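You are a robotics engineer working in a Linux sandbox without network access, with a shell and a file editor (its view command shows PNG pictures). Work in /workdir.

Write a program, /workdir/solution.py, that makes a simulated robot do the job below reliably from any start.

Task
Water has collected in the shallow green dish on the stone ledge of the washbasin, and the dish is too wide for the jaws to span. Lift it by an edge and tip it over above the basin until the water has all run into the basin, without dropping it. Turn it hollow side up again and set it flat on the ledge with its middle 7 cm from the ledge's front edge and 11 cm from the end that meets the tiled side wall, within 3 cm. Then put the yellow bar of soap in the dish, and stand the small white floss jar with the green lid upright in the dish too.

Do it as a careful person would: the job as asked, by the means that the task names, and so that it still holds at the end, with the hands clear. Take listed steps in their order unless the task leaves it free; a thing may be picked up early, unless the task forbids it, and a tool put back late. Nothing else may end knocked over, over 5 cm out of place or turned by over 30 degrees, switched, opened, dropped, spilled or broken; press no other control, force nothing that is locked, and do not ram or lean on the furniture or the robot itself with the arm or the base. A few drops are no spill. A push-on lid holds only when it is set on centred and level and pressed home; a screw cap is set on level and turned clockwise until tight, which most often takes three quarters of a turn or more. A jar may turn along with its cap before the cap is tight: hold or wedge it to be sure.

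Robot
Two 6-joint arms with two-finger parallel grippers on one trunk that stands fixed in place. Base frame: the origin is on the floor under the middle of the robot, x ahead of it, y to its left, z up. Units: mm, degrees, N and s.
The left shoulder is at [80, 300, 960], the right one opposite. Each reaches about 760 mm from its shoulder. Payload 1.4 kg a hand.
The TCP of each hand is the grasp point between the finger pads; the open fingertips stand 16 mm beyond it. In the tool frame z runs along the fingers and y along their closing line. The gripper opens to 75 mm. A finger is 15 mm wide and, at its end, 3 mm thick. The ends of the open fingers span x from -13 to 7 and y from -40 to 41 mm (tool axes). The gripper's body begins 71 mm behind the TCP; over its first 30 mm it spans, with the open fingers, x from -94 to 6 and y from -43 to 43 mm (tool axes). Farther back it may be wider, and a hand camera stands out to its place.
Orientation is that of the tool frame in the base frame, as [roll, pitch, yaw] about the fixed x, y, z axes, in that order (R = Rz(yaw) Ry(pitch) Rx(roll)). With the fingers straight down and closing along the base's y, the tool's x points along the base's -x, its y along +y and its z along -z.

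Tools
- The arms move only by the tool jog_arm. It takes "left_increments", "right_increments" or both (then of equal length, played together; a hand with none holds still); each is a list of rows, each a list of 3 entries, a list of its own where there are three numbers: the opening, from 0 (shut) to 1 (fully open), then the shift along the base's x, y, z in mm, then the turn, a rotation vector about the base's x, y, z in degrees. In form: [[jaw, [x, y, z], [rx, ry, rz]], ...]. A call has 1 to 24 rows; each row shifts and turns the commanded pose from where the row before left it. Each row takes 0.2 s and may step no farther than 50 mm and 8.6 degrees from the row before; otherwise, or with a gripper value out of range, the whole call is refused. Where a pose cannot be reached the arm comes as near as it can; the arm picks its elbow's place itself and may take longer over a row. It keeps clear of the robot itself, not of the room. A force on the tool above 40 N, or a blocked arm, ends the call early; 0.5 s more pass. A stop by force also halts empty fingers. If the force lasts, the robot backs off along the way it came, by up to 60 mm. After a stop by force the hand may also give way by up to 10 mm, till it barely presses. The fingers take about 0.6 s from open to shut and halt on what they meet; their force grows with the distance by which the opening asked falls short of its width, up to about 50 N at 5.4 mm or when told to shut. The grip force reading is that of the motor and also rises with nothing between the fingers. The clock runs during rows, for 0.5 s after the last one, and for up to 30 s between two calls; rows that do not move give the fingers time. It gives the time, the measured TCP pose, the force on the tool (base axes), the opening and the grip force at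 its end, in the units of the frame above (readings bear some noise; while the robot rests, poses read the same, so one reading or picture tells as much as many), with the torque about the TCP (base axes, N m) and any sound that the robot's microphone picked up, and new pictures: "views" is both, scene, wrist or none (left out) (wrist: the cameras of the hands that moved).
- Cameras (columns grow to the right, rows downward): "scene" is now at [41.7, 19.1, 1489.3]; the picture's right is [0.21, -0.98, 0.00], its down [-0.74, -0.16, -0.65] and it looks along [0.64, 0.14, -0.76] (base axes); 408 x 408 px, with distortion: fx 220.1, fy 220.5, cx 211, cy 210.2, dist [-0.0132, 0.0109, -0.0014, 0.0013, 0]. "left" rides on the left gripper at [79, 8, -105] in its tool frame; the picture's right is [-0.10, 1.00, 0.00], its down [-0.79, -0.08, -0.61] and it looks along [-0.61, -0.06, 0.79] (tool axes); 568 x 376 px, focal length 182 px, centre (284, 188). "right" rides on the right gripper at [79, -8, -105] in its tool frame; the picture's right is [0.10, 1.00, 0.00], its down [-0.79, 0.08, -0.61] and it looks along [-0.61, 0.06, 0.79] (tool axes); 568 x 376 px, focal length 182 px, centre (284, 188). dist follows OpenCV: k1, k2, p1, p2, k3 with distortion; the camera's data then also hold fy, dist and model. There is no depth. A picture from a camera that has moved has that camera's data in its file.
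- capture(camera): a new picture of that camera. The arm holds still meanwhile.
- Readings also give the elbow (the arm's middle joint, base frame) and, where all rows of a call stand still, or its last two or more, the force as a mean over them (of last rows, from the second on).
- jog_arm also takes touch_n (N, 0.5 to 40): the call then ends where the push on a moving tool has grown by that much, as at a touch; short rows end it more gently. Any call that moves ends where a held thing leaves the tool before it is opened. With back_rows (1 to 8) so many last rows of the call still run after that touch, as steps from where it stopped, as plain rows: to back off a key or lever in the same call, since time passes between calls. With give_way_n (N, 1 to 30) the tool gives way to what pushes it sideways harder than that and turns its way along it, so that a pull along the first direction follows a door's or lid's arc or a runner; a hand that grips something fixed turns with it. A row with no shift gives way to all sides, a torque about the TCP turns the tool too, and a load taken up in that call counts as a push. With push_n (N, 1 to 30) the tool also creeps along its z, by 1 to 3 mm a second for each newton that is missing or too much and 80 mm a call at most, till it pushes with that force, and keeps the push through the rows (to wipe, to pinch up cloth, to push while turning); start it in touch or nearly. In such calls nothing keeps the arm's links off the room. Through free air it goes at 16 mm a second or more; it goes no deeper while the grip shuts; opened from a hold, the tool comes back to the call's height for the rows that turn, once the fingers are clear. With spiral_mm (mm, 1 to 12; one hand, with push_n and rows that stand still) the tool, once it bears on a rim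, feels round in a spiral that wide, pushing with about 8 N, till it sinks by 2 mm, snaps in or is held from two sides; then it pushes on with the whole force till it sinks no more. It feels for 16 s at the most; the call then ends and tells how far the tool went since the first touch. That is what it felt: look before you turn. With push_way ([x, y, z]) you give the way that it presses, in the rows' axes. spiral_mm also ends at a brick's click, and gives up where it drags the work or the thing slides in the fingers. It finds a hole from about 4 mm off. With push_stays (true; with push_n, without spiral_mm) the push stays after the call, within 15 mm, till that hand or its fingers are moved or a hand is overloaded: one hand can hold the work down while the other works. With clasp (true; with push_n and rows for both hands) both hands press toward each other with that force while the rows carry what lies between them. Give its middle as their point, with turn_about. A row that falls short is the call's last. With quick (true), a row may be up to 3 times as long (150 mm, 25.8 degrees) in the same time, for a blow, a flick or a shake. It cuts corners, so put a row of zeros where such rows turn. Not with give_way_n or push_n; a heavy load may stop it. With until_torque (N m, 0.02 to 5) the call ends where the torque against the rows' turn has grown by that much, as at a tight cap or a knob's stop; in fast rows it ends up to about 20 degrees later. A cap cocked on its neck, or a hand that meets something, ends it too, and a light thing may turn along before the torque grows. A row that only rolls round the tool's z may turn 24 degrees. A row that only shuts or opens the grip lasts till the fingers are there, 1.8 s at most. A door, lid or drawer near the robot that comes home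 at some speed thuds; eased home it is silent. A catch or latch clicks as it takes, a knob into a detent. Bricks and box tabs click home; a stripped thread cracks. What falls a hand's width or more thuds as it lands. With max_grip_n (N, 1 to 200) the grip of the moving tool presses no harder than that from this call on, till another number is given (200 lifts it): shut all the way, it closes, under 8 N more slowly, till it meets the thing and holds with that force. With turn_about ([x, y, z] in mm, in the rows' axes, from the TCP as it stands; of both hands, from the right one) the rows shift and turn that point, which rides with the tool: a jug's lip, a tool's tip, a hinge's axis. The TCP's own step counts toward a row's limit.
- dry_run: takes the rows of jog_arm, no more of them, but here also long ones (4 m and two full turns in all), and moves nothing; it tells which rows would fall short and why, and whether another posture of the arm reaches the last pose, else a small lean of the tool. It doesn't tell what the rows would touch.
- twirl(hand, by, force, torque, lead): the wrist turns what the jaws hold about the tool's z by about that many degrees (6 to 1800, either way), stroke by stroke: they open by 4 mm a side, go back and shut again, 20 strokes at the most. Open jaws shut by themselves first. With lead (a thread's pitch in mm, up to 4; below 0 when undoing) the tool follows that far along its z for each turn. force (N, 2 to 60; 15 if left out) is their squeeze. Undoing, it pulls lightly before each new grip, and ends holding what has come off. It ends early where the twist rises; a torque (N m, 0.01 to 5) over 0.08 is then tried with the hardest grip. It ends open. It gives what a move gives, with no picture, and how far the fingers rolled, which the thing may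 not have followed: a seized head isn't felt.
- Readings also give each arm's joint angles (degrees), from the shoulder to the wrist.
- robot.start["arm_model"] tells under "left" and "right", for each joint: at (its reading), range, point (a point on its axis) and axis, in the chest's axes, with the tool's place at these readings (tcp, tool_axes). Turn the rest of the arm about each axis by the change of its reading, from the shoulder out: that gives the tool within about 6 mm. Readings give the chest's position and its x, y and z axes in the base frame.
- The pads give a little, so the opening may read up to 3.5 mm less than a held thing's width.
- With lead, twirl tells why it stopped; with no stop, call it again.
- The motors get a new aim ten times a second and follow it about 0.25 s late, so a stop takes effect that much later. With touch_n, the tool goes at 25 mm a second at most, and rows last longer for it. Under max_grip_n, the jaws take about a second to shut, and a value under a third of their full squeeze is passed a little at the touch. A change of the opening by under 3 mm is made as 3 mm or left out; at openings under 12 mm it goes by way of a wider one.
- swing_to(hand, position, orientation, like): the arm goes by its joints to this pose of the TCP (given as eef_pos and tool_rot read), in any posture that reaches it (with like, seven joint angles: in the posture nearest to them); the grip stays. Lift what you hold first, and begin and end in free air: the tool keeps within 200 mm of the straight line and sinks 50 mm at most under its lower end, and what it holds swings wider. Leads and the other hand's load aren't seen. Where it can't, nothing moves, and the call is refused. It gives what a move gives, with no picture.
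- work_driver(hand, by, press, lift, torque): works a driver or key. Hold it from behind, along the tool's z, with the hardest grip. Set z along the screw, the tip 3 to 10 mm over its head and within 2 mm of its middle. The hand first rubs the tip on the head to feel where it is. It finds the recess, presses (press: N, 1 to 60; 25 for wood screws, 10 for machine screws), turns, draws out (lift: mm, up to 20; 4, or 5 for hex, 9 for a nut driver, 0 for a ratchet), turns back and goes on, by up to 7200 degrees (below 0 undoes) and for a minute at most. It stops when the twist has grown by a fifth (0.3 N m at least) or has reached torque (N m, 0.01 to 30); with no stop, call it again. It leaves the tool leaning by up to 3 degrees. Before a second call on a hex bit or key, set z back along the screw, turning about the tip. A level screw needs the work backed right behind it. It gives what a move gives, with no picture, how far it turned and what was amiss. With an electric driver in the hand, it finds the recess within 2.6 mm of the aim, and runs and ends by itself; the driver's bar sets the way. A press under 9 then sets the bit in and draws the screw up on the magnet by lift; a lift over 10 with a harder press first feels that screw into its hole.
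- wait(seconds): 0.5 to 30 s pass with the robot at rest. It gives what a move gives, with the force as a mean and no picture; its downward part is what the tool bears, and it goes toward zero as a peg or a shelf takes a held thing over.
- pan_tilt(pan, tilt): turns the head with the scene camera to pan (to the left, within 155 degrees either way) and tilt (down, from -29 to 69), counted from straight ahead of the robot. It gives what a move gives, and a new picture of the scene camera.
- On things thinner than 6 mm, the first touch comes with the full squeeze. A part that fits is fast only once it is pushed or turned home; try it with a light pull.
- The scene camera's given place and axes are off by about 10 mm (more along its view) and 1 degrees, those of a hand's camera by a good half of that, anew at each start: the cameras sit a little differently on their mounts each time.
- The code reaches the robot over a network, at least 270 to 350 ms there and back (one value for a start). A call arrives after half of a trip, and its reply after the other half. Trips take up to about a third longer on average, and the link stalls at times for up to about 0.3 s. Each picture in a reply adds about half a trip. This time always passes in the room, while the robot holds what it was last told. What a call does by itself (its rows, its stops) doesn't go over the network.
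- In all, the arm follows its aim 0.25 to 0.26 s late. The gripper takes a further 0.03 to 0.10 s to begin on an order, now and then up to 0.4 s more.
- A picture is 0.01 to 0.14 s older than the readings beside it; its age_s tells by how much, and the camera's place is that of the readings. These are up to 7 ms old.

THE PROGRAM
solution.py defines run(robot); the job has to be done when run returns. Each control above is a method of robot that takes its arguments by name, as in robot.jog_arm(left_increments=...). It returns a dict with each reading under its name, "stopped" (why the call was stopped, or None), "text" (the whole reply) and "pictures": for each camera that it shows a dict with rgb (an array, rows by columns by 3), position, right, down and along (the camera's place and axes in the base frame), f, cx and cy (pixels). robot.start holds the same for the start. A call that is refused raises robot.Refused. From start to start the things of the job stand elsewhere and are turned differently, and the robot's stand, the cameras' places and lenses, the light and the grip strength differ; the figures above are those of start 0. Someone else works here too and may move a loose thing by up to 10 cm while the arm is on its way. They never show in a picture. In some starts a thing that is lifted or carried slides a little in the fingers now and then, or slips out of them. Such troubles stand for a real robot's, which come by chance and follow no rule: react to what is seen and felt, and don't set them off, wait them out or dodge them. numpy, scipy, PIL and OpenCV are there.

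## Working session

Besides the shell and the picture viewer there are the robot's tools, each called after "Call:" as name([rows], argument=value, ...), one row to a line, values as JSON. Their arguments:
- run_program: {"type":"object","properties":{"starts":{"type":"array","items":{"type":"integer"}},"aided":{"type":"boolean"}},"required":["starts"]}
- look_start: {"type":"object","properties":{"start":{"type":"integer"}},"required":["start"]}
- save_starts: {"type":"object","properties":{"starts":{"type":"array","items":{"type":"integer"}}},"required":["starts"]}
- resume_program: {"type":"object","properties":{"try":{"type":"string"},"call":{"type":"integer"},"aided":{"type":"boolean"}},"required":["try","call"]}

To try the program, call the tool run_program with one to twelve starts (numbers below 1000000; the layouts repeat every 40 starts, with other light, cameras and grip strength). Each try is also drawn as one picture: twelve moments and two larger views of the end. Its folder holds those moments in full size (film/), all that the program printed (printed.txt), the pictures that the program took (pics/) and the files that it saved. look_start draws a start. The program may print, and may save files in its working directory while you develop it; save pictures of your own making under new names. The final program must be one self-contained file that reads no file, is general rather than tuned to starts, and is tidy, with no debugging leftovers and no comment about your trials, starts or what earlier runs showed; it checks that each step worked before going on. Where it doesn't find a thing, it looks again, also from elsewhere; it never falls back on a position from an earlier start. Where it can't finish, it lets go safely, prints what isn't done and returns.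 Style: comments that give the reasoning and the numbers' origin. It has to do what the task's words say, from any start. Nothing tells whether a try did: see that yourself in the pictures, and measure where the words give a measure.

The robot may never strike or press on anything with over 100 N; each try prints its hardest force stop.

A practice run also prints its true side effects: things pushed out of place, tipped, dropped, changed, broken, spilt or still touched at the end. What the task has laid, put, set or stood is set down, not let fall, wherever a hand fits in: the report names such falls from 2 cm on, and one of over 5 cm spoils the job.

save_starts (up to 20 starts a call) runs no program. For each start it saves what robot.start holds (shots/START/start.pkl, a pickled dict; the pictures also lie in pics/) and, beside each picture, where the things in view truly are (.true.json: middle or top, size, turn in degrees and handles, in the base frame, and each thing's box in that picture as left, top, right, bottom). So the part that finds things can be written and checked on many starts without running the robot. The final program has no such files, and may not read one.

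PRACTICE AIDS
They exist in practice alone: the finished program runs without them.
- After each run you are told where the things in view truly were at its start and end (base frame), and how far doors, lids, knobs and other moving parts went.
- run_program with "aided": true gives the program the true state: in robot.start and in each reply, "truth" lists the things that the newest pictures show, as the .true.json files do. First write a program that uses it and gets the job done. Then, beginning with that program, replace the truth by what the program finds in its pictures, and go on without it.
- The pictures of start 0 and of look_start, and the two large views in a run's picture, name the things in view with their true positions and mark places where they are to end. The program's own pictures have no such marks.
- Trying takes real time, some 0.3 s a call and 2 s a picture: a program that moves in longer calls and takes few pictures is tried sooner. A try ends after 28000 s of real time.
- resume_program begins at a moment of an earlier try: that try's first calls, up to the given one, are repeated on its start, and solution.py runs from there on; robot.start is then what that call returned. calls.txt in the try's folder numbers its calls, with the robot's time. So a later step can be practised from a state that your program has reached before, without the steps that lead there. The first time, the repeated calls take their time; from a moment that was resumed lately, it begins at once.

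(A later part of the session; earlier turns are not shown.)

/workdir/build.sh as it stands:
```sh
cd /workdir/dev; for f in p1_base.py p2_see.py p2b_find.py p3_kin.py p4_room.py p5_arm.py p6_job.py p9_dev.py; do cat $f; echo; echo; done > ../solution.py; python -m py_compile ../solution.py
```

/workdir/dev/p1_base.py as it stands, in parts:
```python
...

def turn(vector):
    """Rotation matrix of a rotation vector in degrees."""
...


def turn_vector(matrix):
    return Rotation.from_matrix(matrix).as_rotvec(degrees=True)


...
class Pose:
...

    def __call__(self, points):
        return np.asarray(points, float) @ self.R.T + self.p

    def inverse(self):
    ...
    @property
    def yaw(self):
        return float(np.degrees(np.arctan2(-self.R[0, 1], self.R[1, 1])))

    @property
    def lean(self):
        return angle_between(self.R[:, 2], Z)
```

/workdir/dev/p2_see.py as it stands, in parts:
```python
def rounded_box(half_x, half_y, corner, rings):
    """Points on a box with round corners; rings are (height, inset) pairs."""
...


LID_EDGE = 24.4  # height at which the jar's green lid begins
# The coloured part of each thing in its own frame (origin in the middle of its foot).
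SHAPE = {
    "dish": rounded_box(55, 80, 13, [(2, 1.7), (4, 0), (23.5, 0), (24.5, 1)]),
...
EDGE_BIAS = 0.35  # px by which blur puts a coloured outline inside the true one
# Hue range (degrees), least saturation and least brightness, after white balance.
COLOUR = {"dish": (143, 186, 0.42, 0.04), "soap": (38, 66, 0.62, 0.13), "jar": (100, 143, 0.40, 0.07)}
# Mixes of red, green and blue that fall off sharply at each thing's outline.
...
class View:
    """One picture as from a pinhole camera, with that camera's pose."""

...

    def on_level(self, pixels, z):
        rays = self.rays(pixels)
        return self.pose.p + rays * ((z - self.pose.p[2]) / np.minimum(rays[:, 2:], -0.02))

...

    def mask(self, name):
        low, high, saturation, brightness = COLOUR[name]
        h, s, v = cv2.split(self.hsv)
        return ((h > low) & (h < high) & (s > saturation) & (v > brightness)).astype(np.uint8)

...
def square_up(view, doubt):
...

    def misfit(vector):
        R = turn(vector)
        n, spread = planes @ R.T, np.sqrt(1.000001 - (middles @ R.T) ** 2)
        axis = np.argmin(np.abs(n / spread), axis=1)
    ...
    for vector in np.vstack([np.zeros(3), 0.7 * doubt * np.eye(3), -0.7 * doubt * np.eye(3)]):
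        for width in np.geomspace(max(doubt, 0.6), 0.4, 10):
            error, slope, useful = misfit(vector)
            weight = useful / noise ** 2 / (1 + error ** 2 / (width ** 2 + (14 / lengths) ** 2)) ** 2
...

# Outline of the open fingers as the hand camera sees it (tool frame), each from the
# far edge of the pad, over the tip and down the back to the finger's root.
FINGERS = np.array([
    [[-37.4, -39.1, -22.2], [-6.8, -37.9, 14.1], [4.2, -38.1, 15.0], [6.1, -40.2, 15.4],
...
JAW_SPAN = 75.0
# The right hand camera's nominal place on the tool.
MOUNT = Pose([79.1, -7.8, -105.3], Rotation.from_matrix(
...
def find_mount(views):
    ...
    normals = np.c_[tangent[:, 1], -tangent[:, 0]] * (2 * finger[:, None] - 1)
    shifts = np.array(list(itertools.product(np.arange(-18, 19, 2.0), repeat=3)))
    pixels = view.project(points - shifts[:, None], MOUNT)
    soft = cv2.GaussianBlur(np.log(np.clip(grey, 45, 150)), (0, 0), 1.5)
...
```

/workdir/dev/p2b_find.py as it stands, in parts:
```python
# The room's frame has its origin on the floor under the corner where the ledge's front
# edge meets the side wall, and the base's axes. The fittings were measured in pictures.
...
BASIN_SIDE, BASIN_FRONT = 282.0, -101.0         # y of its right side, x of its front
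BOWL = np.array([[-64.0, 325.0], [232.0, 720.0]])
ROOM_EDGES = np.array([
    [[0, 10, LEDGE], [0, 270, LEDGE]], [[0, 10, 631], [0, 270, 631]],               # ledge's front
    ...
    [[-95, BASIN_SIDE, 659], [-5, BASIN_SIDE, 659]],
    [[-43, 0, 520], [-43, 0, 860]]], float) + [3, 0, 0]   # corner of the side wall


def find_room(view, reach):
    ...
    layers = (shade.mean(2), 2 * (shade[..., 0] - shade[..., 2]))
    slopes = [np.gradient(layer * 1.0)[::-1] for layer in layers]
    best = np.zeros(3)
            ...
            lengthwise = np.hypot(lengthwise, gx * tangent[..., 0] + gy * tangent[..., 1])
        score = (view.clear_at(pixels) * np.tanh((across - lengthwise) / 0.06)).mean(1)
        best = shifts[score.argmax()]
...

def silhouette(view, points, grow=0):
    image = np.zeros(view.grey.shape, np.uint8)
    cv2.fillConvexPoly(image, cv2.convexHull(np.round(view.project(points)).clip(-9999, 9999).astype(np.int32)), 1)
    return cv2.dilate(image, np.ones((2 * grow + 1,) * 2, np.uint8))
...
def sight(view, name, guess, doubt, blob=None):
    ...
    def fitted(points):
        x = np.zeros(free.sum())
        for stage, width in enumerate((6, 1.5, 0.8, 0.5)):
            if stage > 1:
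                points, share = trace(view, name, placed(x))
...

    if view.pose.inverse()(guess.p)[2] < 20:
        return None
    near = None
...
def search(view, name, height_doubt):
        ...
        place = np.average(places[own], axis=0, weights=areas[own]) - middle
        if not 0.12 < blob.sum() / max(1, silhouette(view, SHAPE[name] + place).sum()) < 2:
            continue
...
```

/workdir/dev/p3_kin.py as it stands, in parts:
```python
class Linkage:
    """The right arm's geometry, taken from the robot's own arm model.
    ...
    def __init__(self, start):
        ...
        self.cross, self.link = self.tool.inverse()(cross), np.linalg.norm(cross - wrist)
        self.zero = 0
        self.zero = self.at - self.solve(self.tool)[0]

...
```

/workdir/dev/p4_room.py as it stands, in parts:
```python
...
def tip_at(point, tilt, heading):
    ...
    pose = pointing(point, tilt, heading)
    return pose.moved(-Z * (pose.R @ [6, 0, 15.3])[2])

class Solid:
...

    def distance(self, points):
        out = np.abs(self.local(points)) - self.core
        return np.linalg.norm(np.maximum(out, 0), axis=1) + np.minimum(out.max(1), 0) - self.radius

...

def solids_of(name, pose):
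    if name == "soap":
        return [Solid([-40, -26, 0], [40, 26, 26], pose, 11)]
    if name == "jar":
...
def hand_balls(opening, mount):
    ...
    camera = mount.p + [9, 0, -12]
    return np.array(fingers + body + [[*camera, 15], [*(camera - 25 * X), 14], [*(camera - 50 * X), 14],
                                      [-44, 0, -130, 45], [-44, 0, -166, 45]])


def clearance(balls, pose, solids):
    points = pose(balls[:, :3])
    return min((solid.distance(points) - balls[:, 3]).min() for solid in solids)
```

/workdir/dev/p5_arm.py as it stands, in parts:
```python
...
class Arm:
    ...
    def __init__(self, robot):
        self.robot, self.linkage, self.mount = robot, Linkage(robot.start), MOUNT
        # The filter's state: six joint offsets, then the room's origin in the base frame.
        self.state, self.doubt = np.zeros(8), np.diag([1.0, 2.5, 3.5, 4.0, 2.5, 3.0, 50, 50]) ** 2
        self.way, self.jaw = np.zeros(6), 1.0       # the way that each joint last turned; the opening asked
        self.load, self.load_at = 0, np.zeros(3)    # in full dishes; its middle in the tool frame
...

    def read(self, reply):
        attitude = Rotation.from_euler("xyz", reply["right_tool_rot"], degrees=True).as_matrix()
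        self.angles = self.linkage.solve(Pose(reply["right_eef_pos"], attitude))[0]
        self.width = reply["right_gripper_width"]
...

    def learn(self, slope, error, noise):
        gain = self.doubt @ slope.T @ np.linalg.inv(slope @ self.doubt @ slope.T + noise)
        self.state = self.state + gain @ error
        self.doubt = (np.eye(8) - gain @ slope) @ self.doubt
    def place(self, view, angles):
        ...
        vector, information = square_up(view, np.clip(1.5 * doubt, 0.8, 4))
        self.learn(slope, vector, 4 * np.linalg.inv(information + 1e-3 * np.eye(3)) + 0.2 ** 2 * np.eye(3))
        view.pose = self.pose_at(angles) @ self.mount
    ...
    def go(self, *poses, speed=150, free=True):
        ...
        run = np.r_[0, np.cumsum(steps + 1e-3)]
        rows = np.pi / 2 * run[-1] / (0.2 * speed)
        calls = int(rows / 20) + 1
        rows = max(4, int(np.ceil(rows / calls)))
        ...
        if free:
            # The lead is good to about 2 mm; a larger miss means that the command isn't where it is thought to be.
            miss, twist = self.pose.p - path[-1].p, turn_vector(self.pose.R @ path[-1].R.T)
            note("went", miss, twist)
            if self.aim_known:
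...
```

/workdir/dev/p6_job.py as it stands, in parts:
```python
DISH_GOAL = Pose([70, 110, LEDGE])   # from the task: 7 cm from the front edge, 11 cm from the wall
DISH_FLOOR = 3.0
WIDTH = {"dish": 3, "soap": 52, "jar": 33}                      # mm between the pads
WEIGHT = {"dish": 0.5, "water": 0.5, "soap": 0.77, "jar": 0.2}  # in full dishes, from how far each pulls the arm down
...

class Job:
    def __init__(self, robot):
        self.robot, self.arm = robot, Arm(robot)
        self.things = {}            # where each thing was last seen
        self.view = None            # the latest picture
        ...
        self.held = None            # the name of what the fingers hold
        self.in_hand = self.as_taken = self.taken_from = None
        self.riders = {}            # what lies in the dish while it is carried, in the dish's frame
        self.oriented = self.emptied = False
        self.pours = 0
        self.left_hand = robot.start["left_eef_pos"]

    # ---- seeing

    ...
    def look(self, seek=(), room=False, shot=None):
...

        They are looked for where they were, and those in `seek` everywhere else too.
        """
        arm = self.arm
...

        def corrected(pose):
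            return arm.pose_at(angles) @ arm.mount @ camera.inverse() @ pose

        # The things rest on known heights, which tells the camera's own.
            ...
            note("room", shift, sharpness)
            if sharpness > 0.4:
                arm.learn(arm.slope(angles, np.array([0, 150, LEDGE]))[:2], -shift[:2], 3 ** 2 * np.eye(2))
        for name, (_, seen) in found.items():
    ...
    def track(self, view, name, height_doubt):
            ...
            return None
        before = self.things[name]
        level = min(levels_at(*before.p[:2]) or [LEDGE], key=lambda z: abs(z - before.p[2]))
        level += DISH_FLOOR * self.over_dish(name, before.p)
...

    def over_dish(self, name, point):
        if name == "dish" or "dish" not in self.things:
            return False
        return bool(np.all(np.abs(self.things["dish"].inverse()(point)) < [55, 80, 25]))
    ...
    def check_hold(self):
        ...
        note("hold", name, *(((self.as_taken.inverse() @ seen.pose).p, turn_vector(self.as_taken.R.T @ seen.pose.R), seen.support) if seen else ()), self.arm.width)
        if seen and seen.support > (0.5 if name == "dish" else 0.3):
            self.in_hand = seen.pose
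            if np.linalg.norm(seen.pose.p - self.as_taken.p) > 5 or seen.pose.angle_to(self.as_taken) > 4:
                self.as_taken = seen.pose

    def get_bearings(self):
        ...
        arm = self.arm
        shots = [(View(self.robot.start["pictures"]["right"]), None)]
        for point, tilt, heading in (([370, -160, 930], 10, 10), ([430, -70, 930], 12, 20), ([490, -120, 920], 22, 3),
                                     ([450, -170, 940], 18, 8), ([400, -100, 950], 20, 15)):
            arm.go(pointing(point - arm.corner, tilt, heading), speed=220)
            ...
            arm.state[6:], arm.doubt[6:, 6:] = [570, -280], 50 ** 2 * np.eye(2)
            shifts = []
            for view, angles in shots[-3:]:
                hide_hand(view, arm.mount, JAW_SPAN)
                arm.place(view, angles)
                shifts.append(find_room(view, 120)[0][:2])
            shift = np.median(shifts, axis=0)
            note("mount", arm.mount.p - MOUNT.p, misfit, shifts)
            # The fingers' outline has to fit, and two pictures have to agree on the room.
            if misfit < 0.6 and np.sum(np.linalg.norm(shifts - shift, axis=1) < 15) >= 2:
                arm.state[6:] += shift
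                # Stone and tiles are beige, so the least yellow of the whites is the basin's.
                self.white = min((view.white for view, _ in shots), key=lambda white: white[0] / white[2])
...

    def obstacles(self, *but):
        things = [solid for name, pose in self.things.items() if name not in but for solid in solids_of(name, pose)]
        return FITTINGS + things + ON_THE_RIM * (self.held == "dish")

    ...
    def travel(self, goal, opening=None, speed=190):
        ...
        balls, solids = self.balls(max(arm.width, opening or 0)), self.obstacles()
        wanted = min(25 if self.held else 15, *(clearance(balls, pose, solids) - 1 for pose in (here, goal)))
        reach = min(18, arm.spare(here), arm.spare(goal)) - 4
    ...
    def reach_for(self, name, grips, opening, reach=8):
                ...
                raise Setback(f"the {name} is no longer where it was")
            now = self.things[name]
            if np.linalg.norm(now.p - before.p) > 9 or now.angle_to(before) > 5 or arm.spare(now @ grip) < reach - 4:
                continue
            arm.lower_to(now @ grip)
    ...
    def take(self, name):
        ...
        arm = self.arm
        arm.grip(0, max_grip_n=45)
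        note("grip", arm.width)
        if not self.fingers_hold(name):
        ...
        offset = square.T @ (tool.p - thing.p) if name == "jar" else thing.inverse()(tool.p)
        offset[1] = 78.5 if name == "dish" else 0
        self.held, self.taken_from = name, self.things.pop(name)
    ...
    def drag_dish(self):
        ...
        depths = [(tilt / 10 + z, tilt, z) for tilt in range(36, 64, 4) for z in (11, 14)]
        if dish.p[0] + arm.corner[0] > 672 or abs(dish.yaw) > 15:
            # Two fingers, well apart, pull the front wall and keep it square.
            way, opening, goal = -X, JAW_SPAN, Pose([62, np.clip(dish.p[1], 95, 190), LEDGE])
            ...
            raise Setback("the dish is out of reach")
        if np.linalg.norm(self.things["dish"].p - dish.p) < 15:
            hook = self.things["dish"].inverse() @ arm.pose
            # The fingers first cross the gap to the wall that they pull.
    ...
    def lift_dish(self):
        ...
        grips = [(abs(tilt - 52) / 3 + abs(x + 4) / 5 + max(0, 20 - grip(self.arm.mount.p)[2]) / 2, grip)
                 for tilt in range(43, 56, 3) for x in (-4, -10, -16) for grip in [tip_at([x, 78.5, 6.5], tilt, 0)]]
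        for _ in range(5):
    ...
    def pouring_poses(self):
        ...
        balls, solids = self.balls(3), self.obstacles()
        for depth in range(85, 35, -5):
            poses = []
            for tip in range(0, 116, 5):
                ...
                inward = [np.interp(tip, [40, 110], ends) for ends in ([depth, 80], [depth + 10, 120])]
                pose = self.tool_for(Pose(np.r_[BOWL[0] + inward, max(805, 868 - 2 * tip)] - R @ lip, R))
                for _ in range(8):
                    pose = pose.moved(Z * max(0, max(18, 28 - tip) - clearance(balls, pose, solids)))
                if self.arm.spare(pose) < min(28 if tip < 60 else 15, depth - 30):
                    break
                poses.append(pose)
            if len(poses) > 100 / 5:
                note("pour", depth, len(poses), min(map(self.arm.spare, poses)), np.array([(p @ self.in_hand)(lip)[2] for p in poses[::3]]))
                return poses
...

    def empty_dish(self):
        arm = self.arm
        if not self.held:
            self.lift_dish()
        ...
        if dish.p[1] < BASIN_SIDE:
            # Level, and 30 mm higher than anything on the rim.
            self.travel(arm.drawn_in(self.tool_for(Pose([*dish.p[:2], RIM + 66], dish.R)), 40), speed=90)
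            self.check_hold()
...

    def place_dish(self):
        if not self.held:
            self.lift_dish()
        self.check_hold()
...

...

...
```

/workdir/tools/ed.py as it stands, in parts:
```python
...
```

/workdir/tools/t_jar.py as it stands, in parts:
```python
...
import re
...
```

```bash
cd /workdir/dev; cat > p0_doc.py <<'E'
"""Empty the green dish into the basin, set it in its place on the ledge, and put the soap and the floss jar in it.

The right arm does all the work, guided by its hand camera. Lengths are in mm, angles in degrees.

- The arm is soft and its readings are degrees off, so its pictures calibrate it: the fingers'
  outline gives the camera's mount, and the room's square edges give the camera's true attitude.
- The ledge and the basin are built in, so one model of them is located afresh at every start.
  The loose things are found by their colour, and placed by fitting their outline.
- Force readings are swamped by the joints' friction. Grips are checked by the fingers' width
  and by a picture; a touch shows as the hand no longer following its command.
- The job runs in rounds: look, do the first step that is still open, look again. A thing that was
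  moved or has slipped is thus simply found and taken anew.
"""
E
cd ../tools; python - <<'E'
from ed import sub
# ---- base / see
sub('p1_base.py','''def turn(vector):''','''# ======== Geometry


def turn(vector):''')
sub('p1_base.py','''def turn_vector(matrix):
''','''def turn_vector(matrix):
    """Rotation vector, in degrees, of a rotation matrix."""
''')
sub('p1_base.py','''    def __call__(self, points):
''','''    def __call__(self, points):
        """Takes points from this frame to the outer one."""
''')
sub('p1_base.py','''    def yaw(self):
''','''    def yaw(self):
        """Read off the y axis, which stays level however far the hand is tilted."""
''')
sub('p1_base.py','''    def lean(self):
''','''    def lean(self):
        """How far the z axis is from upright."""
''')
sub('p2_see.py','''def rounded_box(half_x''','''# ======== Pictures


def rounded_box(half_x''')
sub('p2_see.py','''# The coloured part of each thing in its own frame (origin in the middle of its foot).
''','''# The coloured part of each thing in its own frame (origin in the middle of its foot). As measured, the
# dish is 110 x 160 x 25, the soap 80 x 52 x 26, and the jar 33 across and 36 high.
''')
sub('p2_see.py','''# Hue range (degrees), least saturation and least brightness, after white balance.
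''','''# Hue range (degrees), least saturation and least brightness, after white balance. The dish is a bluish
# green (hue 165) and the lid a pure one (120); the soap's saturation sets it off from the beige stone.
''')
sub('p2_see.py','''    """One picture as from a pinhole camera, with that camera's pose."""''','''    """One picture as from a pinhole camera, with that camera's pose and a mask of what is hidden in it."""''')
sub('p2_see.py','''    def on_level(self, pixels, z):
''','''    def on_level(self, pixels, z):
        """Where the pixels' rays come down to height z."""
''')
sub('p2_see.py','''    def mask(self, name):
''','''    def mask(self, name):
        """The pixels that have a thing's colour."""
''')
sub('p2_see.py','''    def misfit(vector):
        R = turn(vector)''','''    def misfit(vector):
        """Each line's angle off the nearest axis, its slope with the turn, and whether it isn't seen end-on."""
        R = turn(vector)''')
sub('p2_see.py','''        for width in np.geomspace(max(doubt, 0.6), 0.4, 10):
''','''        # The band within which a line counts narrows step by step.
        for width in np.geomspace(max(doubt, 0.6), 0.4, 10):
''')
sub('p2_see.py','''# Outline of the open fingers as the hand camera sees it (tool frame), each from the
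# far edge of the pad, over the tip and down the back to the finger's root.
''','''# Outline of the open fingers as the hand camera sees it (tool frame, triangulated from its pictures),
# each from the far edge of the pad, over the tip and down the back to the finger's root.
''')
sub('p2_see.py','''# The right hand camera's nominal place on the tool.''','''# The right hand camera's nominal place on the tool, from the robot's description.''')
sub('p2_see.py','''    shifts = np.array(list(itertools.product(np.arange(-18, 19, 2.0), repeat=3)))
''','''    # A coarse search over three times the mount's stated error of about 6 mm, then a fit to the edges.
    shifts = np.array(list(itertools.product(np.arange(-18, 19, 2.0), repeat=3)))
''')
# ---- find
sub('p2b_find.py','''# The room's frame has its origin''','''# ======== Finding the room and the things

# The room's frame has its origin''')
sub('p2b_find.py','''BOWL = np.array([[-64.0, 325.0], [232.0, 720.0]])
''','''BOWL = np.array([[-64.0, 325.0], [232.0, 720.0]])   # near right and far left corner of its hollow
''')
sub('p2b_find.py','''    [[-43, 0, 520], [-43, 0, 860]]], float) + [3, 0, 0]   # corner of the side wall
''','''    [[-43, 0, 520], [-43, 0, 860]]], float)                                         # corner of the side wall
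ROOM_EDGES[..., 0] += 3   # the edges are rounded, so they show a little behind the faces
''')
sub('p2b_find.py','''np.gradient(layer * 1.0)''','''np.gradient(layer)''')
sub('p2b_find.py','''        score = (view.clear_at''','''        # An edge changes across and not along, unlike the stone's speckle; tanh keeps one strong edge from ruling.
        score = (view.clear_at''')
sub('p2b_find.py','''def silhouette(view, points, grow=0):
''','''def silhouette(view, points, grow=0):
    """Mask of the convex hull of some points, grown by that many pixels."""
''')
sub('p2b_find.py','''        for stage, width in enumerate((6, 1.5, 0.8, 0.5)):
''','''        # Two passes on the given points, then two on points traced along the fit, each stricter than the last.
        for stage, width in enumerate((6, 1.5, 0.8, 0.5)):
''')
sub('p2b_find.py','''    if view.pose.inverse()(guess.p)[2] < 20:
        return None''','''    if view.pose.inverse()(guess.p)[2] < 20:  # beside or behind the camera
        return None''')
sub('p2b_find.py','''        if not 0.12 < blob.sum()''','''        # The patch has to be of about the right size, though much of the thing may be hidden.
        if not 0.12 < blob.sum()''')
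# ---- kin / room
sub('p3_kin.py','''class Linkage:''','''# ======== The arm and the room round it


class Linkage:''')
sub('p3_kin.py','''        self.zero = 0
''','''        self.zero = 0  # what each joint reads at the formula's zero; the model's own pose tells it
''')
sub('p4_room.py','''    def distance(self, points):
''','''    def distance(self, points):
        """Below zero inside."""
''')
sub('p4_room.py','''    return pose.moved(-Z * (pose.R @ [6, 0, 15.3])[2])''','''    return pose.moved(-Z * (pose.R @ [6, 0, 15.3])[2])  # that corner in the tool frame, as in FINGERS''')
sub('p4_room.py','''def solids_of(name, pose):
''','''def solids_of(name, pose):
    """A loose thing as solids; the dish as its floor and then its four walls, 3 mm thick."""
''')
sub('p4_room.py','''    return np.array(fingers + body + [[*camera, 15], [*(camera - 25 * X), 14], [*(camera - 50 * X), 14],
                                      [-44, 0, -130, 45], [-44, 0, -166, 45]])
''','''    bracket = [[*camera, 15], [*(camera - 25 * X), 14], [*(camera - 50 * X), 14]]
    wrist = [[-44, 0, -130, 45], [-44, 0, -166, 45]]
    return np.array(fingers + body + bracket + wrist)
''')
sub('p4_room.py','''def clearance(balls, pose, solids):
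''','''def clearance(balls, pose, solids):
    """The narrowest gap between the solids and the balls, given in a frame at this pose."""
''')
# ---- arm
sub('p5_arm.py','''        # The filter's state: six joint offsets, then the room's origin in the base frame.
''','''        # The filter's state: six joint offsets, then the room's origin in the base frame.
        # The offsets' first doubts add up to the 2 to 6 degrees that the tool is said to be off.
''')
sub('p5_arm.py','''    def read(self, reply):
''','''    def read(self, reply):
        """Takes the joint angles from the reported tool pose, so that they suit the linkage's own model exactly."""
''')
sub('p5_arm.py','''    def learn(self, slope, error, noise):
''','''    def learn(self, slope, error, noise):
        """The filter's update for one measurement."""
''')
sub('p5_arm.py','''        self.learn(slope, vector, 4 *''','''        # Lines in one picture err together, so their own noise is doubled, with a floor of 0.2 degrees.
        self.learn(slope, vector, 4 *''')
sub('p5_arm.py','''        rows = np.pi / 2 * run[-1] / (0.2 * speed)
''','''        # Rows last 0.2 s. A call has room for 24, of which four are kept for settling.
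        rows = np.pi / 2 * run[-1] / (0.2 * speed)
''')
sub('p5_arm.py','''            # The lead is good to about 2 mm; a larger miss means that the command isn't where it is thought to be.
''','''            # The lead is good to about 2 mm; a larger miss means that the command isn't where it is thought
            # to be. That is corrected a little at a time, but all at once after a call that was cut short.
''')
# ---- job
sub('p6_job.py','''DISH_GOAL = Pose(''','''# ======== The job

DISH_GOAL = Pose(''')
sub('p6_job.py','''DISH_FLOOR = 3.0
''','''DISH_FLOOR = 3.0    # its thickness
LEFT_WALL = 78.5    # from the dish's middle to that of the wall by which it is held
CARRY = RIM + 66    # 30 mm higher than the jar, the tallest thing on the rim
''')
sub('p6_job.py','''offset[1] = 78.5 if''','''offset[1] = LEFT_WALL if''')
sub('p6_job.py','''tip_at([x, 78.5, 6.5], tilt, 0)''','''tip_at([x, LEFT_WALL, 6.5], tilt, 0)''')
sub('p6_job.py','''            # Level, and 30 mm higher than anything on the rim.
''','''            # Straight up and level, before it crosses the rim.
''')
sub('p6_job.py','''RIM + 66], dish.R''','''CARRY], dish.R''')
sub('p6_job.py','''[*DISH_GOAL.p[:2], RIM + 66]''','''[*DISH_GOAL.p[:2], CARRY]''')
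sub('p6_job.py','''class Job:
    def __init__''','''class Job:
    """What is known of the things, and the steps of the task. All poses are in the room's frame."""

    def __init__''')
sub('p6_job.py','''        self.in_hand = self.as_taken = self.taken_from = None
''','''        self.in_hand = self.as_taken = None     # its pose in the tool frame: now, and as it was gripped
        self.taken_from = None      # where it lay before
''')
sub('p6_job.py','''        self.oriented = self.emptied = False
        self.pours = 0
        self.left_hand = robot.start["left_eef_pos"]
''','''        self.left_hand = robot.start["left_eef_pos"]
        self.oriented, self.emptied, self.pours = False, False, 0
''')
sub('p6_job.py','''        They are looked for where they were, and those in `seek` everywhere else too.
''','''        They are looked for where they were, and those in `seek` everywhere else too. With `room`
        the room's own place is refined. `shot` is a picture already taken, with the arm's angles then.
''')
sub('p6_job.py','''        def corrected(pose):
''','''        def corrected(pose):
            """A pose found from this picture, after what the filter has learnt since."""
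''')
sub('p6_job.py','''            if sharpness > 0.4:
''','''            if sharpness > 0.4:  # in plain view its edges score 0.45 to 0.8
''')
sub('p6_job.py','''    def over_dish(self, name, point):
''','''    def over_dish(self, name, point):
        """Whether a thing whose foot is at this point is within the dish."""
''')
sub('p6_job.py','''        if seen and seen.support > (0.5 if name == "dish" else 0.3):
            self.in_hand = seen.pose
''','''        if seen and seen.support > (0.5 if name == "dish" else 0.3):
            self.in_hand = seen.pose
            # Small differences are the fit's own noise, and mustn't add up from look to look.
''')
sub('p6_job.py','''        shots = [(View(self.robot.start["pictures"]["right"]), None)]
''','''        shots = [(View(self.robot.start["pictures"]["right"]), None)]
        # Base frame, as the room isn't known yet. Three poses do as a rule; the others are second looks.
''')
sub('p6_job.py','''            shifts = []
            for view, angles in shots[-3:]:
                hide_hand(view, arm.mount, JAW_SPAN)
                arm.place(view, angles)
                shifts.append(find_room(view, 120)[0][:2])
            shift = np.median(shifts, axis=0)
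            note("mount", arm.mount.p - MOUNT.p, misfit, shifts)
            # The fingers' outline has to fit, and two pictures have to agree on the room.
            if misfit < 0.6 and np.sum(np.linalg.norm(shifts - shift, axis=1) < 15) >= 2:
                arm.state[6:] += shift
''','''            finds = []
            for view, angles in shots[-3:]:
                hide_hand(view, arm.mount, JAW_SPAN)
                arm.place(view, angles)
                finds.append(find_room(view, 120))
            middle = np.median([shift for shift, _ in finds], axis=0)
            agreeing = sum(sharpness > 0.3 and np.linalg.norm(shift - middle) < 20 for shift, sharpness in finds)
            note("mount", arm.mount.p - MOUNT.p, misfit, finds)
            # The fingers' outline has to fit, and two pictures have to agree on the room.
            if misfit < 0.6 and agreeing >= 2:
                arm.state[6:] += middle[:2]
''')
sub('p6_job.py','''    def obstacles(self, *but):
''','''    def obstacles(self, *but):
        """The fittings and the loose things. The rim isn't watched while the dish is carried, so all of it is shunned."""
''')
sub('p6_job.py','''        wanted = min(25 if self.held else 15,''','''        # A held thing is placed less surely than the hand. No way can be freer than its own two ends.
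        wanted = min(25 if self.held else 15,''')
sub('p6_job.py','''            before = self.things[name]
            self.travel(arm.drawn_in((before''','''            # 42 mm up, the fingertips clear even the jar, and the camera is close enough to see to a mm or two.
            before = self.things[name]
            self.travel(arm.drawn_in((before''')
sub('p6_job.py','''            now = self.things[name]
            if np''','''            now = self.things[name]
            # The open fingers leave about 10 mm to each side; a larger change calls for a new choice.
            if np''')
sub('p6_job.py','''        arm.grip(0, max_grip_n=45)
''','''        # Nearly the full squeeze, but under a limit the fingers close slowly and don't jerk the thing.
        arm.grip(0, max_grip_n=45)
''')
sub('p6_job.py','''        if dish.p[0] + arm.corner[0] > 672 or abs(dish.yaw) > 15:
''','''        # More than 672 mm ahead of the robot, the left wall is out of reach wherever the dish is to the side.
        if dish.p[0] + arm.corner[0] > 672 or abs(dish.yaw) > 15:
''')
sub('p6_job.py','''        if np.linalg.norm(self.things["dish"].p - dish.p) < 15:
            hook''','''        if np.linalg.norm(self.things["dish"].p - dish.p) < 15:  # else it was moved, and may need no dragging now
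            hook''')
sub('p6_job.py','''        for depth in range(85, 35, -5):
''','''        for depth in range(85, 35, -5):  # of the corner, inside the bowl's near and right edges
''')
sub('p6_job.py','''                pose = self.tool_for(Pose(np.r_[BOWL[0] + inward, max(805, 868 - 2 * tip)] - R @ lip, R))
''','''                height = max(RIM + 5, CARRY + 2 - 2 * tip)
                pose = self.tool_for(Pose(np.r_[BOWL[0] + inward, height] - R @ lip, R))
''')
sub('p6_job.py','''                if self.arm.spare(pose) < min(28''','''                # Reach in hand keeps the arm steady; it is given up only when the corner can't come any nearer.
                if self.arm.spare(pose) < min(28''')
sub('p6_job.py','''            if len(poses) > 100 / 5:
''','''            if len(poses) > 100 / 5:  # past 100 degrees even the walls drain
''')
sub('p6_job.py','''    def empty_dish(self):
''','''    def empty_dish(self):
        """Carries the dish over the bowl, tips it past upright, lets it drain, and brings it back level."""
''')
sub('p6_job.py','''    def place_dish(self):
''','''    def place_dish(self):
        """Sets the dish flat at the place that the task gives."""
''')
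sub('p6_job.py','''            grip = grip @ Pose(Y * (clearance(right''','''            # Centred, so that both fingers pass the soap by the same margin.
            grip = grip @ Pose(Y * (clearance(right''')
sub('p6_job.py','''    def reach_for_jar(self):
''','''    def reach_for_jar(self):
        """The jar is round, so any heading does. Tilted by 38 degrees, the hand has reach and sees the lid's top."""
''')
sub('p6_job.py','''    def put_in(self, name):
''','''    def put_in(self, name):
        """Fetches the soap or the jar, makes sure of the dish from just above it, and sets the thing down inside."""
''')
E
cat > /workdir/final.sh <<'E'
cd /workdir/dev
python - <<'P'
import re
parts=[open(f).read().rstrip('\n') for f in 'p1_base.py p2_see.py p2b_find.py p3_kin.py p4_room.py p5_arm.py p6_job.py'.split()]
src=open('p0_doc.py').read()+'\n\n\n'.join(parts)+'\n'
src=re.sub(r'^ *note\(.*\n','',src,flags=re.M)
open('../solution.py','w').write(src)
P
python -m py_compile ../solution.py
E
cd ..; sh final.sh; python -m pyflakes solution.py 2>&1 | head; awk 'length>120{print FILENAME": "FNR": "length}' solution.py; wc -l solution.py; grep -n -i 'note\|trial\|debug' solution.py; sed -n '/^# ======== The job/,$p' solution.py | head -330
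```

```text
python3.13: No module named pyflakes
solution.py: 1050: 122
solution.py: 1204: 121
1442 solution.py
# ======== The job

DISH_GOAL = Pose([70, 110, LEDGE])   # from the task: 7 cm from the front edge, 11 cm from the wall
DISH_FLOOR = 3.0    # its thickness
LEFT_WALL = 78.5    # from the dish's middle to that of the wall by which it is held
CARRY = RIM + 66    # 30 mm higher than the jar, the tallest thing on the rim
WIDTH = {"dish": 3, "soap": 52, "jar": 33}                      # mm between the pads
WEIGHT = {"dish": 0.5, "water": 0.5, "soap": 0.77, "jar": 0.2}  # in full dishes, from how far each pulls the arm down
# Hand poses from which the ledge, the basin's rim and its bowl are seen past the fingers.
LOOKOUTS = [pointing([-30, 150, 905], 28, 3), pointing([-30, 270, 925], 35, 28),
            pointing([-110, 250, 935], 18, 40), pointing([-130, 300, 945], 36, 55)]
# The room that the soap or the jar may take up on the rim, wherever someone has put them meanwhile.
ON_THE_RIM = [Solid([BASIN_FRONT, 278, RIM], [230, 340, RIM + 36]),
              Solid([BASIN_FRONT - 3, 278, RIM], [-55, 470, RIM + 36])]


def squared(pose):
    """The same upright box, named so that its yaw lies within 90 degrees of zero."""
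    return Pose(pose.p, turn(Z * ((pose.yaw + 90) % 180 - 90)))


def behind_walls(view, dish):
    """A copy of a picture in which the dish's walls that face the camera count as hiding what is in it."""
    view = copy.copy(view)
    corners = np.array([[-55, -80], [55, -80], [55, 80], [-55, 80]])
    eye = dish.inverse()(view.pose.p)[:2]
    for a, b in zip(corners, np.roll(corners, -1, axis=0)):
        if (eye - (a + b) / 2) @ (a + b) > 0:
            wall = np.array([[*(end * inset), z] for end in (a, b) for z in (0, 25) for inset in (1, 0.94)])
            view.hidden = view.hidden | silhouette(view, dish(wall))
    return view


def looks_wet(view, dish):
    """Water greys the dish's floor: it shows at most 0.75 of the front wall's saturation when wet, over 1 when dry."""
    saturations = []
    for xs, zs in ((np.linspace(-15, 40, 12), [6]), ([-55], np.linspace(8, 20, 4))):
        pixels = view.project(dish(list(itertools.product(xs, np.linspace(-55, 55, 20), zs))))
        pixels = pixels[view.clear_at(pixels)]
        saturations.append(np.median(sample(view.hsv[..., 1], pixels)) if len(pixels) > 20 else np.nan)
    return bool(saturations[0] < 0.88 * saturations[1])


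def slide_of_jar(view, jar):
    """By how many mm a held jar hangs lower than thought. Its lid's outline is lost in the hand's
    shade, but the line where the green ends and the white begins stays crisp."""
    near, heights = unit(jar.inverse()(view.pose.p) * [1, 1, 0]), np.arange(-8.0, 40)
    side = 16 * near + np.cross(Z, near) * np.linspace(-4, 4, 5)[:, None, None] + Z * heights[:, None]
    green = sample(view.mask("jar").astype(np.float32), view.project(jar(side))).mean(0)
    # 9 mm of green over 6 mm of white; the label's stripe is too thin to pass for that.
    match = np.correlate(green, np.r_[np.full(6, -1 / 6), np.full(9, 1 / 9)])
    return LID_EDGE - heights[match.argmax() + 5] if match.max() > 0.6 else 0


class Job:
    """What is known of the things, and the steps of the task. All poses are in the room's frame."""

    def __init__(self, robot):
        self.robot, self.arm = robot, Arm(robot)
        self.things = {}            # where each thing was last seen
        self.view = None            # the latest picture
        self.white = None           # how white looks to the hand camera
        self.held = None            # the name of what the fingers hold
        self.in_hand = self.as_taken = None     # its pose in the tool frame: now, and as it was gripped
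        self.taken_from = None      # where it lay before
        self.riders = {}            # what lies in the dish while it is carried, in the dish's frame
        self.left_hand = robot.start["left_eef_pos"]
        self.oriented, self.emptied, self.pours = False, False, 0

    # ---- seeing

    def picture(self):
        return View(self.robot.capture(camera="right")["pictures"]["right"], self.white)

    def look(self, seek=(), room=False, shot=None):
        """Takes a hand picture and returns the names of the things that show in it.

        They are looked for where they were, and those in `seek` everywhere else too. With `room`
        the room's own place is refined. `shot` is a picture already taken, with the arm's angles then.
        """
        arm = self.arm
        view, angles = shot or (self.picture(), arm.angles)
        bare = copy.copy(view)
        view.pose = arm.mount
        hide_hand(view, arm.mount, arm.width)
        if self.held:
            view.hidden = view.hidden | silhouette(view, self.in_hand(SHAPE[self.held]), 3)
        arm.place(view, angles)
        camera = bare.pose = view.pose
        slope = arm.slope(angles, camera.p)[2]
        height_doubt = np.sqrt(slope @ arm.doubt @ slope + 2 ** 2)
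        found = {}
        for name in (name for name in SHAPE if name != self.held):
            # The camera looks out from between the fingers, so they can't hide what they straddle.
            astride = name in self.things and arm.pose_at(angles).inverse()(self.things[name].p)[2] < 45
            part = bare if astride and name != "dish" and not self.held else view
            if name != "dish" and "dish" in self.things:
                part = behind_walls(part, found["dish"][1].pose if "dish" in found else self.things["dish"])
            result = self.track(part, name, height_doubt)
            if name in seek and not (result and result[1].support > 0.8):
                other = search(part, name, height_doubt)
                if other and (not result or other[1].support > result[1].support + 0.15):
                    result = other
            if result:
                found[name] = result

        def corrected(pose):
            """A pose found from this picture, after what the filter has learnt since."""
            return arm.pose_at(angles) @ arm.mount @ camera.inverse() @ pose

        # The things rest on known heights, which tells the camera's own.
        for name, (level, seen) in found.items():
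            point = corrected(seen.pose).p
            if level != BOWL_FLOOR and seen.support > 0.65 and not self.over_dish(name, point):
                arm.learn(arm.slope(angles, point)[2:3], np.array([level - point[2]]), 4 * seen.doubt[2] ** 2 + 1)
        if room:
            view.pose = corrected(camera)
            shift, sharpness = find_room(view, 16)
            if sharpness > 0.4:  # in plain view its edges score 0.45 to 0.8
                arm.learn(arm.slope(angles, np.array([0, 150, LEDGE]))[:2], -shift[:2], 3 ** 2 * np.eye(2))
        for name, (_, seen) in found.items():
            self.things[name] = squared(corrected(seen.pose))
        self.view, view.pose = view, corrected(camera)
        return set(found)

    def track(self, view, name, height_doubt):
        """Refits a thing near where it was; its level and sighting, or None."""
        if name not in self.things:
            return None
        before = self.things[name]
        level = min(levels_at(*before.p[:2]) or [LEDGE], key=lambda z: abs(z - before.p[2]))
        level += DISH_FLOOR * self.over_dish(name, before.p)
        guess = Pose([*before.p[:2], level], before.R)
        seen = sight(view, name, guess, [10, 10, height_doubt, 0, 0, 0 if name == "jar" else 8])
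        if seen and seen.support > 0.5 and abs(seen.pose.p[2] - level) < 3 * height_doubt + 3:
            return level, seen
        return None

    def over_dish(self, name, point):
        """Whether a thing whose foot is at this point is within the dish."""
        if name == "dish" or "dish" not in self.things:
            return False
        return bool(np.all(np.abs(self.things["dish"].inverse()(point)) < [55, 80, 25]))

    def dish_contents(self):
        return [name for name, pose in self.things.items() if self.over_dish(name, pose.p)]

    def rests_in_dish(self, name):
        """Whether a thing was seen lying flat or standing upright inside the walls (52 and 77 mm out, 4 for error)."""
        if name not in self.dish_contents():
            return False
        local = self.things["dish"].inverse() @ self.things[name]
        return bool(np.all(np.abs(local(SHAPE[name])[:, :2]) < [56, 81]) and local.p[2] < DISH_FLOOR + 8)

    def find(self, *names):
        """Looks from one lookout after another, the likeliest first, until all these things have shown."""
        missing = set(names)
        place = self.things.get(names[0], DISH_GOAL).p
        for pose in sorted(LOOKOUTS, key=lambda pose: np.linalg.norm(pose([0, 0, 160]) - place)):
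            self.travel(self.arm.drawn_in(pose), None if self.held else JAW_SPAN)
            missing -= self.look(seek=SHAPE, room=True)
            if not missing:
                return
        for name in missing:
            self.things.pop(name, None)
        raise Setback("can't see the " + " or the ".join(sorted(missing)))

    def fingers_hold(self, name):
        """The pads give by up to 3.5 mm, and empty fingers shut to under 1 mm."""
        return max(1, WIDTH[name] - 5) < self.arm.width < WIDTH[name] + 4

    def check_hold(self):
        """Makes sure that the thing is still held, and measures how it now sits in the fingers."""
        name = self.held
        if not self.fingers_hold(name):
            raise Setback(f"the {name} has slipped out")
        view = self.picture()
        view.pose = self.arm.mount
        if name == "jar":
            self.in_hand = self.as_taken @ Pose(-Z * slide_of_jar(view, self.as_taken))
            return
        # The pads fix its side-to-side place; it can slide and swivel between them.
        # The soap shows end-on, which hides its pitch.
        doubt = {"dish": [2, 1, 1.5, 1, 0.8, 0.5], "soap": [3, 1, 1.5, 1, 0, 0]}
        seen = sight(view, name, self.as_taken, doubt[name])
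        if seen and seen.support > (0.5 if name == "dish" else 0.3):
            self.in_hand = seen.pose
            # Small differences are the fit's own noise, and mustn't add up from look to look.
            if np.linalg.norm(seen.pose.p - self.as_taken.p) > 5 or seen.pose.angle_to(self.as_taken) > 4:
                self.as_taken = seen.pose

    def get_bearings(self):
        """Measures the camera's mount and finds the room, from poses well above the basin and short of the wall."""
        arm = self.arm
        shots = [(View(self.robot.start["pictures"]["right"]), None)]
        # Base frame, as the room isn't known yet. Three poses do as a rule; the others are second looks.
        for point, tilt, heading in (([370, -160, 930], 10, 10), ([430, -70, 930], 12, 20), ([490, -120, 920], 22, 3),
                                     ([450, -170, 940], 18, 8), ([400, -100, 950], 20, 15)):
            arm.go(pointing(point - arm.corner, tilt, heading), speed=220)
            shots.append((self.picture(), arm.angles))
            if len(shots) < 4:
                continue
            arm.mount, misfit = find_mount([view for view, _ in shots])
            # The search spans 120 mm each way round a stand at arm's length from the ledge.
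            arm.state[6:], arm.doubt[6:, 6:] = [570, -280], 50 ** 2 * np.eye(2)
            finds = []
            for view, angles in shots[-3:]:
                hide_hand(view, arm.mount, JAW_SPAN)
                arm.place(view, angles)
                finds.append(find_room(view, 120))
            middle = np.median([shift for shift, _ in finds], axis=0)
            agreeing = sum(sharpness > 0.3 and np.linalg.norm(shift - middle) < 20 for shift, sharpness in finds)
            # The fingers' outline has to fit, and two pictures have to agree on the room.
            if misfit < 0.6 and agreeing >= 2:
                arm.state[6:] += middle[:2]
                # Stone and tiles are beige, so the least yellow of the whites is the basin's.
                self.white = min((view.white for view, _ in shots), key=lambda white: white[0] / white[2])
                for shot in shots[-2:]:
                    self.look(seek=SHAPE, room=True, shot=shot)
                self.oriented = True
                return
        raise Setback("can't make out the ledge")

    # ---- moving

    def obstacles(self, *but):
        """The fittings and the loose things. The rim isn't watched while the dish is carried, so all of it is shunned."""
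        things = [solid for name, pose in self.things.items() if name not in but for solid in solids_of(name, pose)]
        return FITTINGS + things + ON_THE_RIM * (self.held == "dish")

    def balls(self, opening):
        """The hand with what it holds."""
        balls = hand_balls(opening, self.arm.mount)
        if self.held:
            x, y, top = SHAPE[self.held].max(0)
            grid = np.array(list(itertools.product(np.linspace(-x, x, 9), np.linspace(-y, y, 11), (0, top))))
            balls = np.vstack([balls, np.c_[self.in_hand(grid), np.zeros(len(grid))]])
        return balls

    def travel(self, goal, opening=None, speed=190):
        """Goes to a pose, straight if that is clear and else up and over."""
        arm, here = self.arm, self.arm.pose
        balls, solids = self.balls(max(arm.width, opening or 0)), self.obstacles()
        # A held thing is placed less surely than the hand. No way can be freer than its own two ends.
        wanted = min(25 if self.held else 15, *(clearance(balls, pose, solids) - 1 for pose in (here, goal)))
        reach = min(18, arm.spare(here), arm.spare(goal)) - 4
        ways = []
        for rise in (None, 0, 20, 45, 80):
            via = [] if rise is None else [arm.drawn_in(Pose([*pose.p[:2], max(here.p[2], goal.p[2]) + rise], pose.R))
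                                           for pose in (here, goal)]
            steps = evenly([here, *via, goal], 41)[1:]
            if min(map(arm.spare, steps)) > reach:
                ways.append((min(clearance(balls, pose, solids) for pose in steps), via))
                if ways[-1][0] >= wanted:
                    break
        free, via = max(ways, key=lambda way: way[0], default=(-np.inf, None))
        if free < min(wanted, 3):
            raise Setback("there is no clear way for the hand")
        if opening is not None:
            arm.jaw = opening / JAW_SPAN
        arm.go(*via, goal, speed=speed)

    def tool_for(self, thing):
        """The tool pose that puts the held thing at a pose."""
        return thing @ self.in_hand.inverse()

    def choose(self, name, grips, opening, reach):
        """The best of some (penalty, tool pose in the thing's frame): `reach` mm within reach, clear of all around."""
        balls, others = self.balls(opening), self.obstacles(name)
        own, tips = solids_of(name, Pose()), balls[:, 2] > -8
        best_score, best = -np.inf, None
        for penalty, grip in sorted(grips, key=lambda g: g[0]):
            pose = self.things[name] @ grip
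            spare = self.arm.spare(pose)
            # Reach, room round the hand and room round the thing earn 7, 6 and 8 points at the most.
            if spare > reach and 21 - penalty > best_score:
                around, astride = clearance(balls[~tips], pose, others), clearance(balls, grip, own)
                score = min(spare, 28) / 4 + min(around, 15) * 0.4 + min(astride, 8) - penalty
                if min(around - 2, astride, clearance(balls[tips], pose, others)) > 2 and score > best_score:
                    best_score, best = score, grip
        return best

    def reach_for(self, name, grips, opening, reach=8):
        """Brings the open fingers onto a thing, looking again on the way. Returns the grip, or None if none suits."""
        arm = self.arm
        for _ in range(5):
            grip = self.choose(name, grips, opening, reach)
            if grip is None:
                return None
            # 42 mm up, the fingertips clear even the jar, and the camera is close enough to see to a mm or two.
            before = self.things[name]
            self.travel(arm.drawn_in((before @ grip).moved(Z * 42), min(25, arm.spare(before @ grip))), opening)
            if name not in self.look(seek=[name]):
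                raise Setback(f"the {name} is no longer where it was")
            now = self.things[name]
            # The open fingers leave about 10 mm to each side; a larger change calls for a new choice.
            if np.linalg.norm(now.p - before.p) > 9 or now.angle_to(before) > 5 or arm.spare(now @ grip) < reach - 4:
                continue
            arm.lower_to(now @ grip)
            if arm.pose.p[2] > (now @ grip).p[2] + 7:
                raise Setback(f"the hand met something on its way down to the {name}")
            # From this low the rim can hide the soap; then the fingers' width has to tell.
            if name not in self.look() and name == "dish":
                raise Setback("the dish is no longer where it was")
            if np.linalg.norm(self.things[name].p - now.p) < 10:
                return grip
            arm.rise(42)
        raise Setback(f"the {name} doesn't stay put")

    def take(self, name):
        """Shuts the fingers on a thing; they pull it square and to their middle."""
        arm = self.arm
        # Nearly the full squeeze, but under a limit the fingers close slowly and don't jerk the thing.
        arm.grip(0, max_grip_n=45)
        if not self.fingers_hold(name):
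            raise Setback(f"the fingers closed to {arm.width:.0f} mm on the {name}")
        tool, thing = arm.pose, self.things[name]
        inside = self.dish_contents() if name == "dish" else []
        self.riders = {other: thing.inverse() @ self.things.pop(other) for other in inside}
        square = squared(tool).R
        offset = square.T @ (tool.p - thing.p) if name == "jar" else thing.inverse()(tool.p)
        offset[1] = LEFT_WALL if name == "dish" else 0
        self.held, self.taken_from = name, self.things.pop(name)
        self.in_hand = self.as_taken = tool.inverse() @ Pose(tool.p - square @ offset, square)
        arm.load = sum(WEIGHT[part] for part in [name, *inside] + ["water"] * (not self.emptied))
        arm.load_at = self.in_hand.p

    def let_go(self, opening):
        """Opens the fingers and lifts the hand off. A held thing is expected where it is now."""
        arm = self.arm
```

```bash
cd /workdir; ls; wc -l solution.py dev/*.py; awk 'length>120{print FILENAME": "FNR": "$0}' solution.py; cat build.sh final.sh
```

```text
__pycache__
build.sh
dev
final.sh
pics
runs
shots
solution.py
start0
tools
view
  1442 solution.py
    13 dev/p0_doc.py
    74 dev/p1_base.py
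   251 dev/p2_see.py
   158 dev/p2b_find.py
    59 dev/p3_kin.py
    64 dev/p4_room.py
   198 dev/p5_arm.py
   637 dev/p6_job.py
    28 dev/p8_fault.py
    37 dev/p9_dev.py
    26 dev/x0.py
  2987 total
solution.py: 1050:         """The fittings and the loose things. The rim isn't watched while the dish is carried, so all of it is shunned."""
solution.py: 1204:                  for tilt in range(43, 56, 3) for x in (-4, -10, -16) for grip in [tip_at([x, LEFT_WALL, 6.5], tilt, 0)]]
cd /workdir/dev; for f in p1_base.py p2_see.py p2b_find.py p3_kin.py p4_room.py p5_arm.py p6_job.py p9_dev.py; do cat $f; echo; echo; done > ../solution.py; python -m py_compile ../solution.py
cd /workdir/dev
python - <<'P'
import re
parts=[open(f).read().rstrip('\n') for f in 'p1_base.py p2_see.py p2b_find.py p3_kin.py p4_room.py p5_arm.py p6_job.py'.split()]
src=open('p0_doc.py').read()+'\n\n\n'.join(parts)+'\n'
src=re.sub(r'^ *note\(.*\n','',src,flags=re.M)
open('../solution.py','w').write(src)
P
python -m py_compile ../solution.py
```

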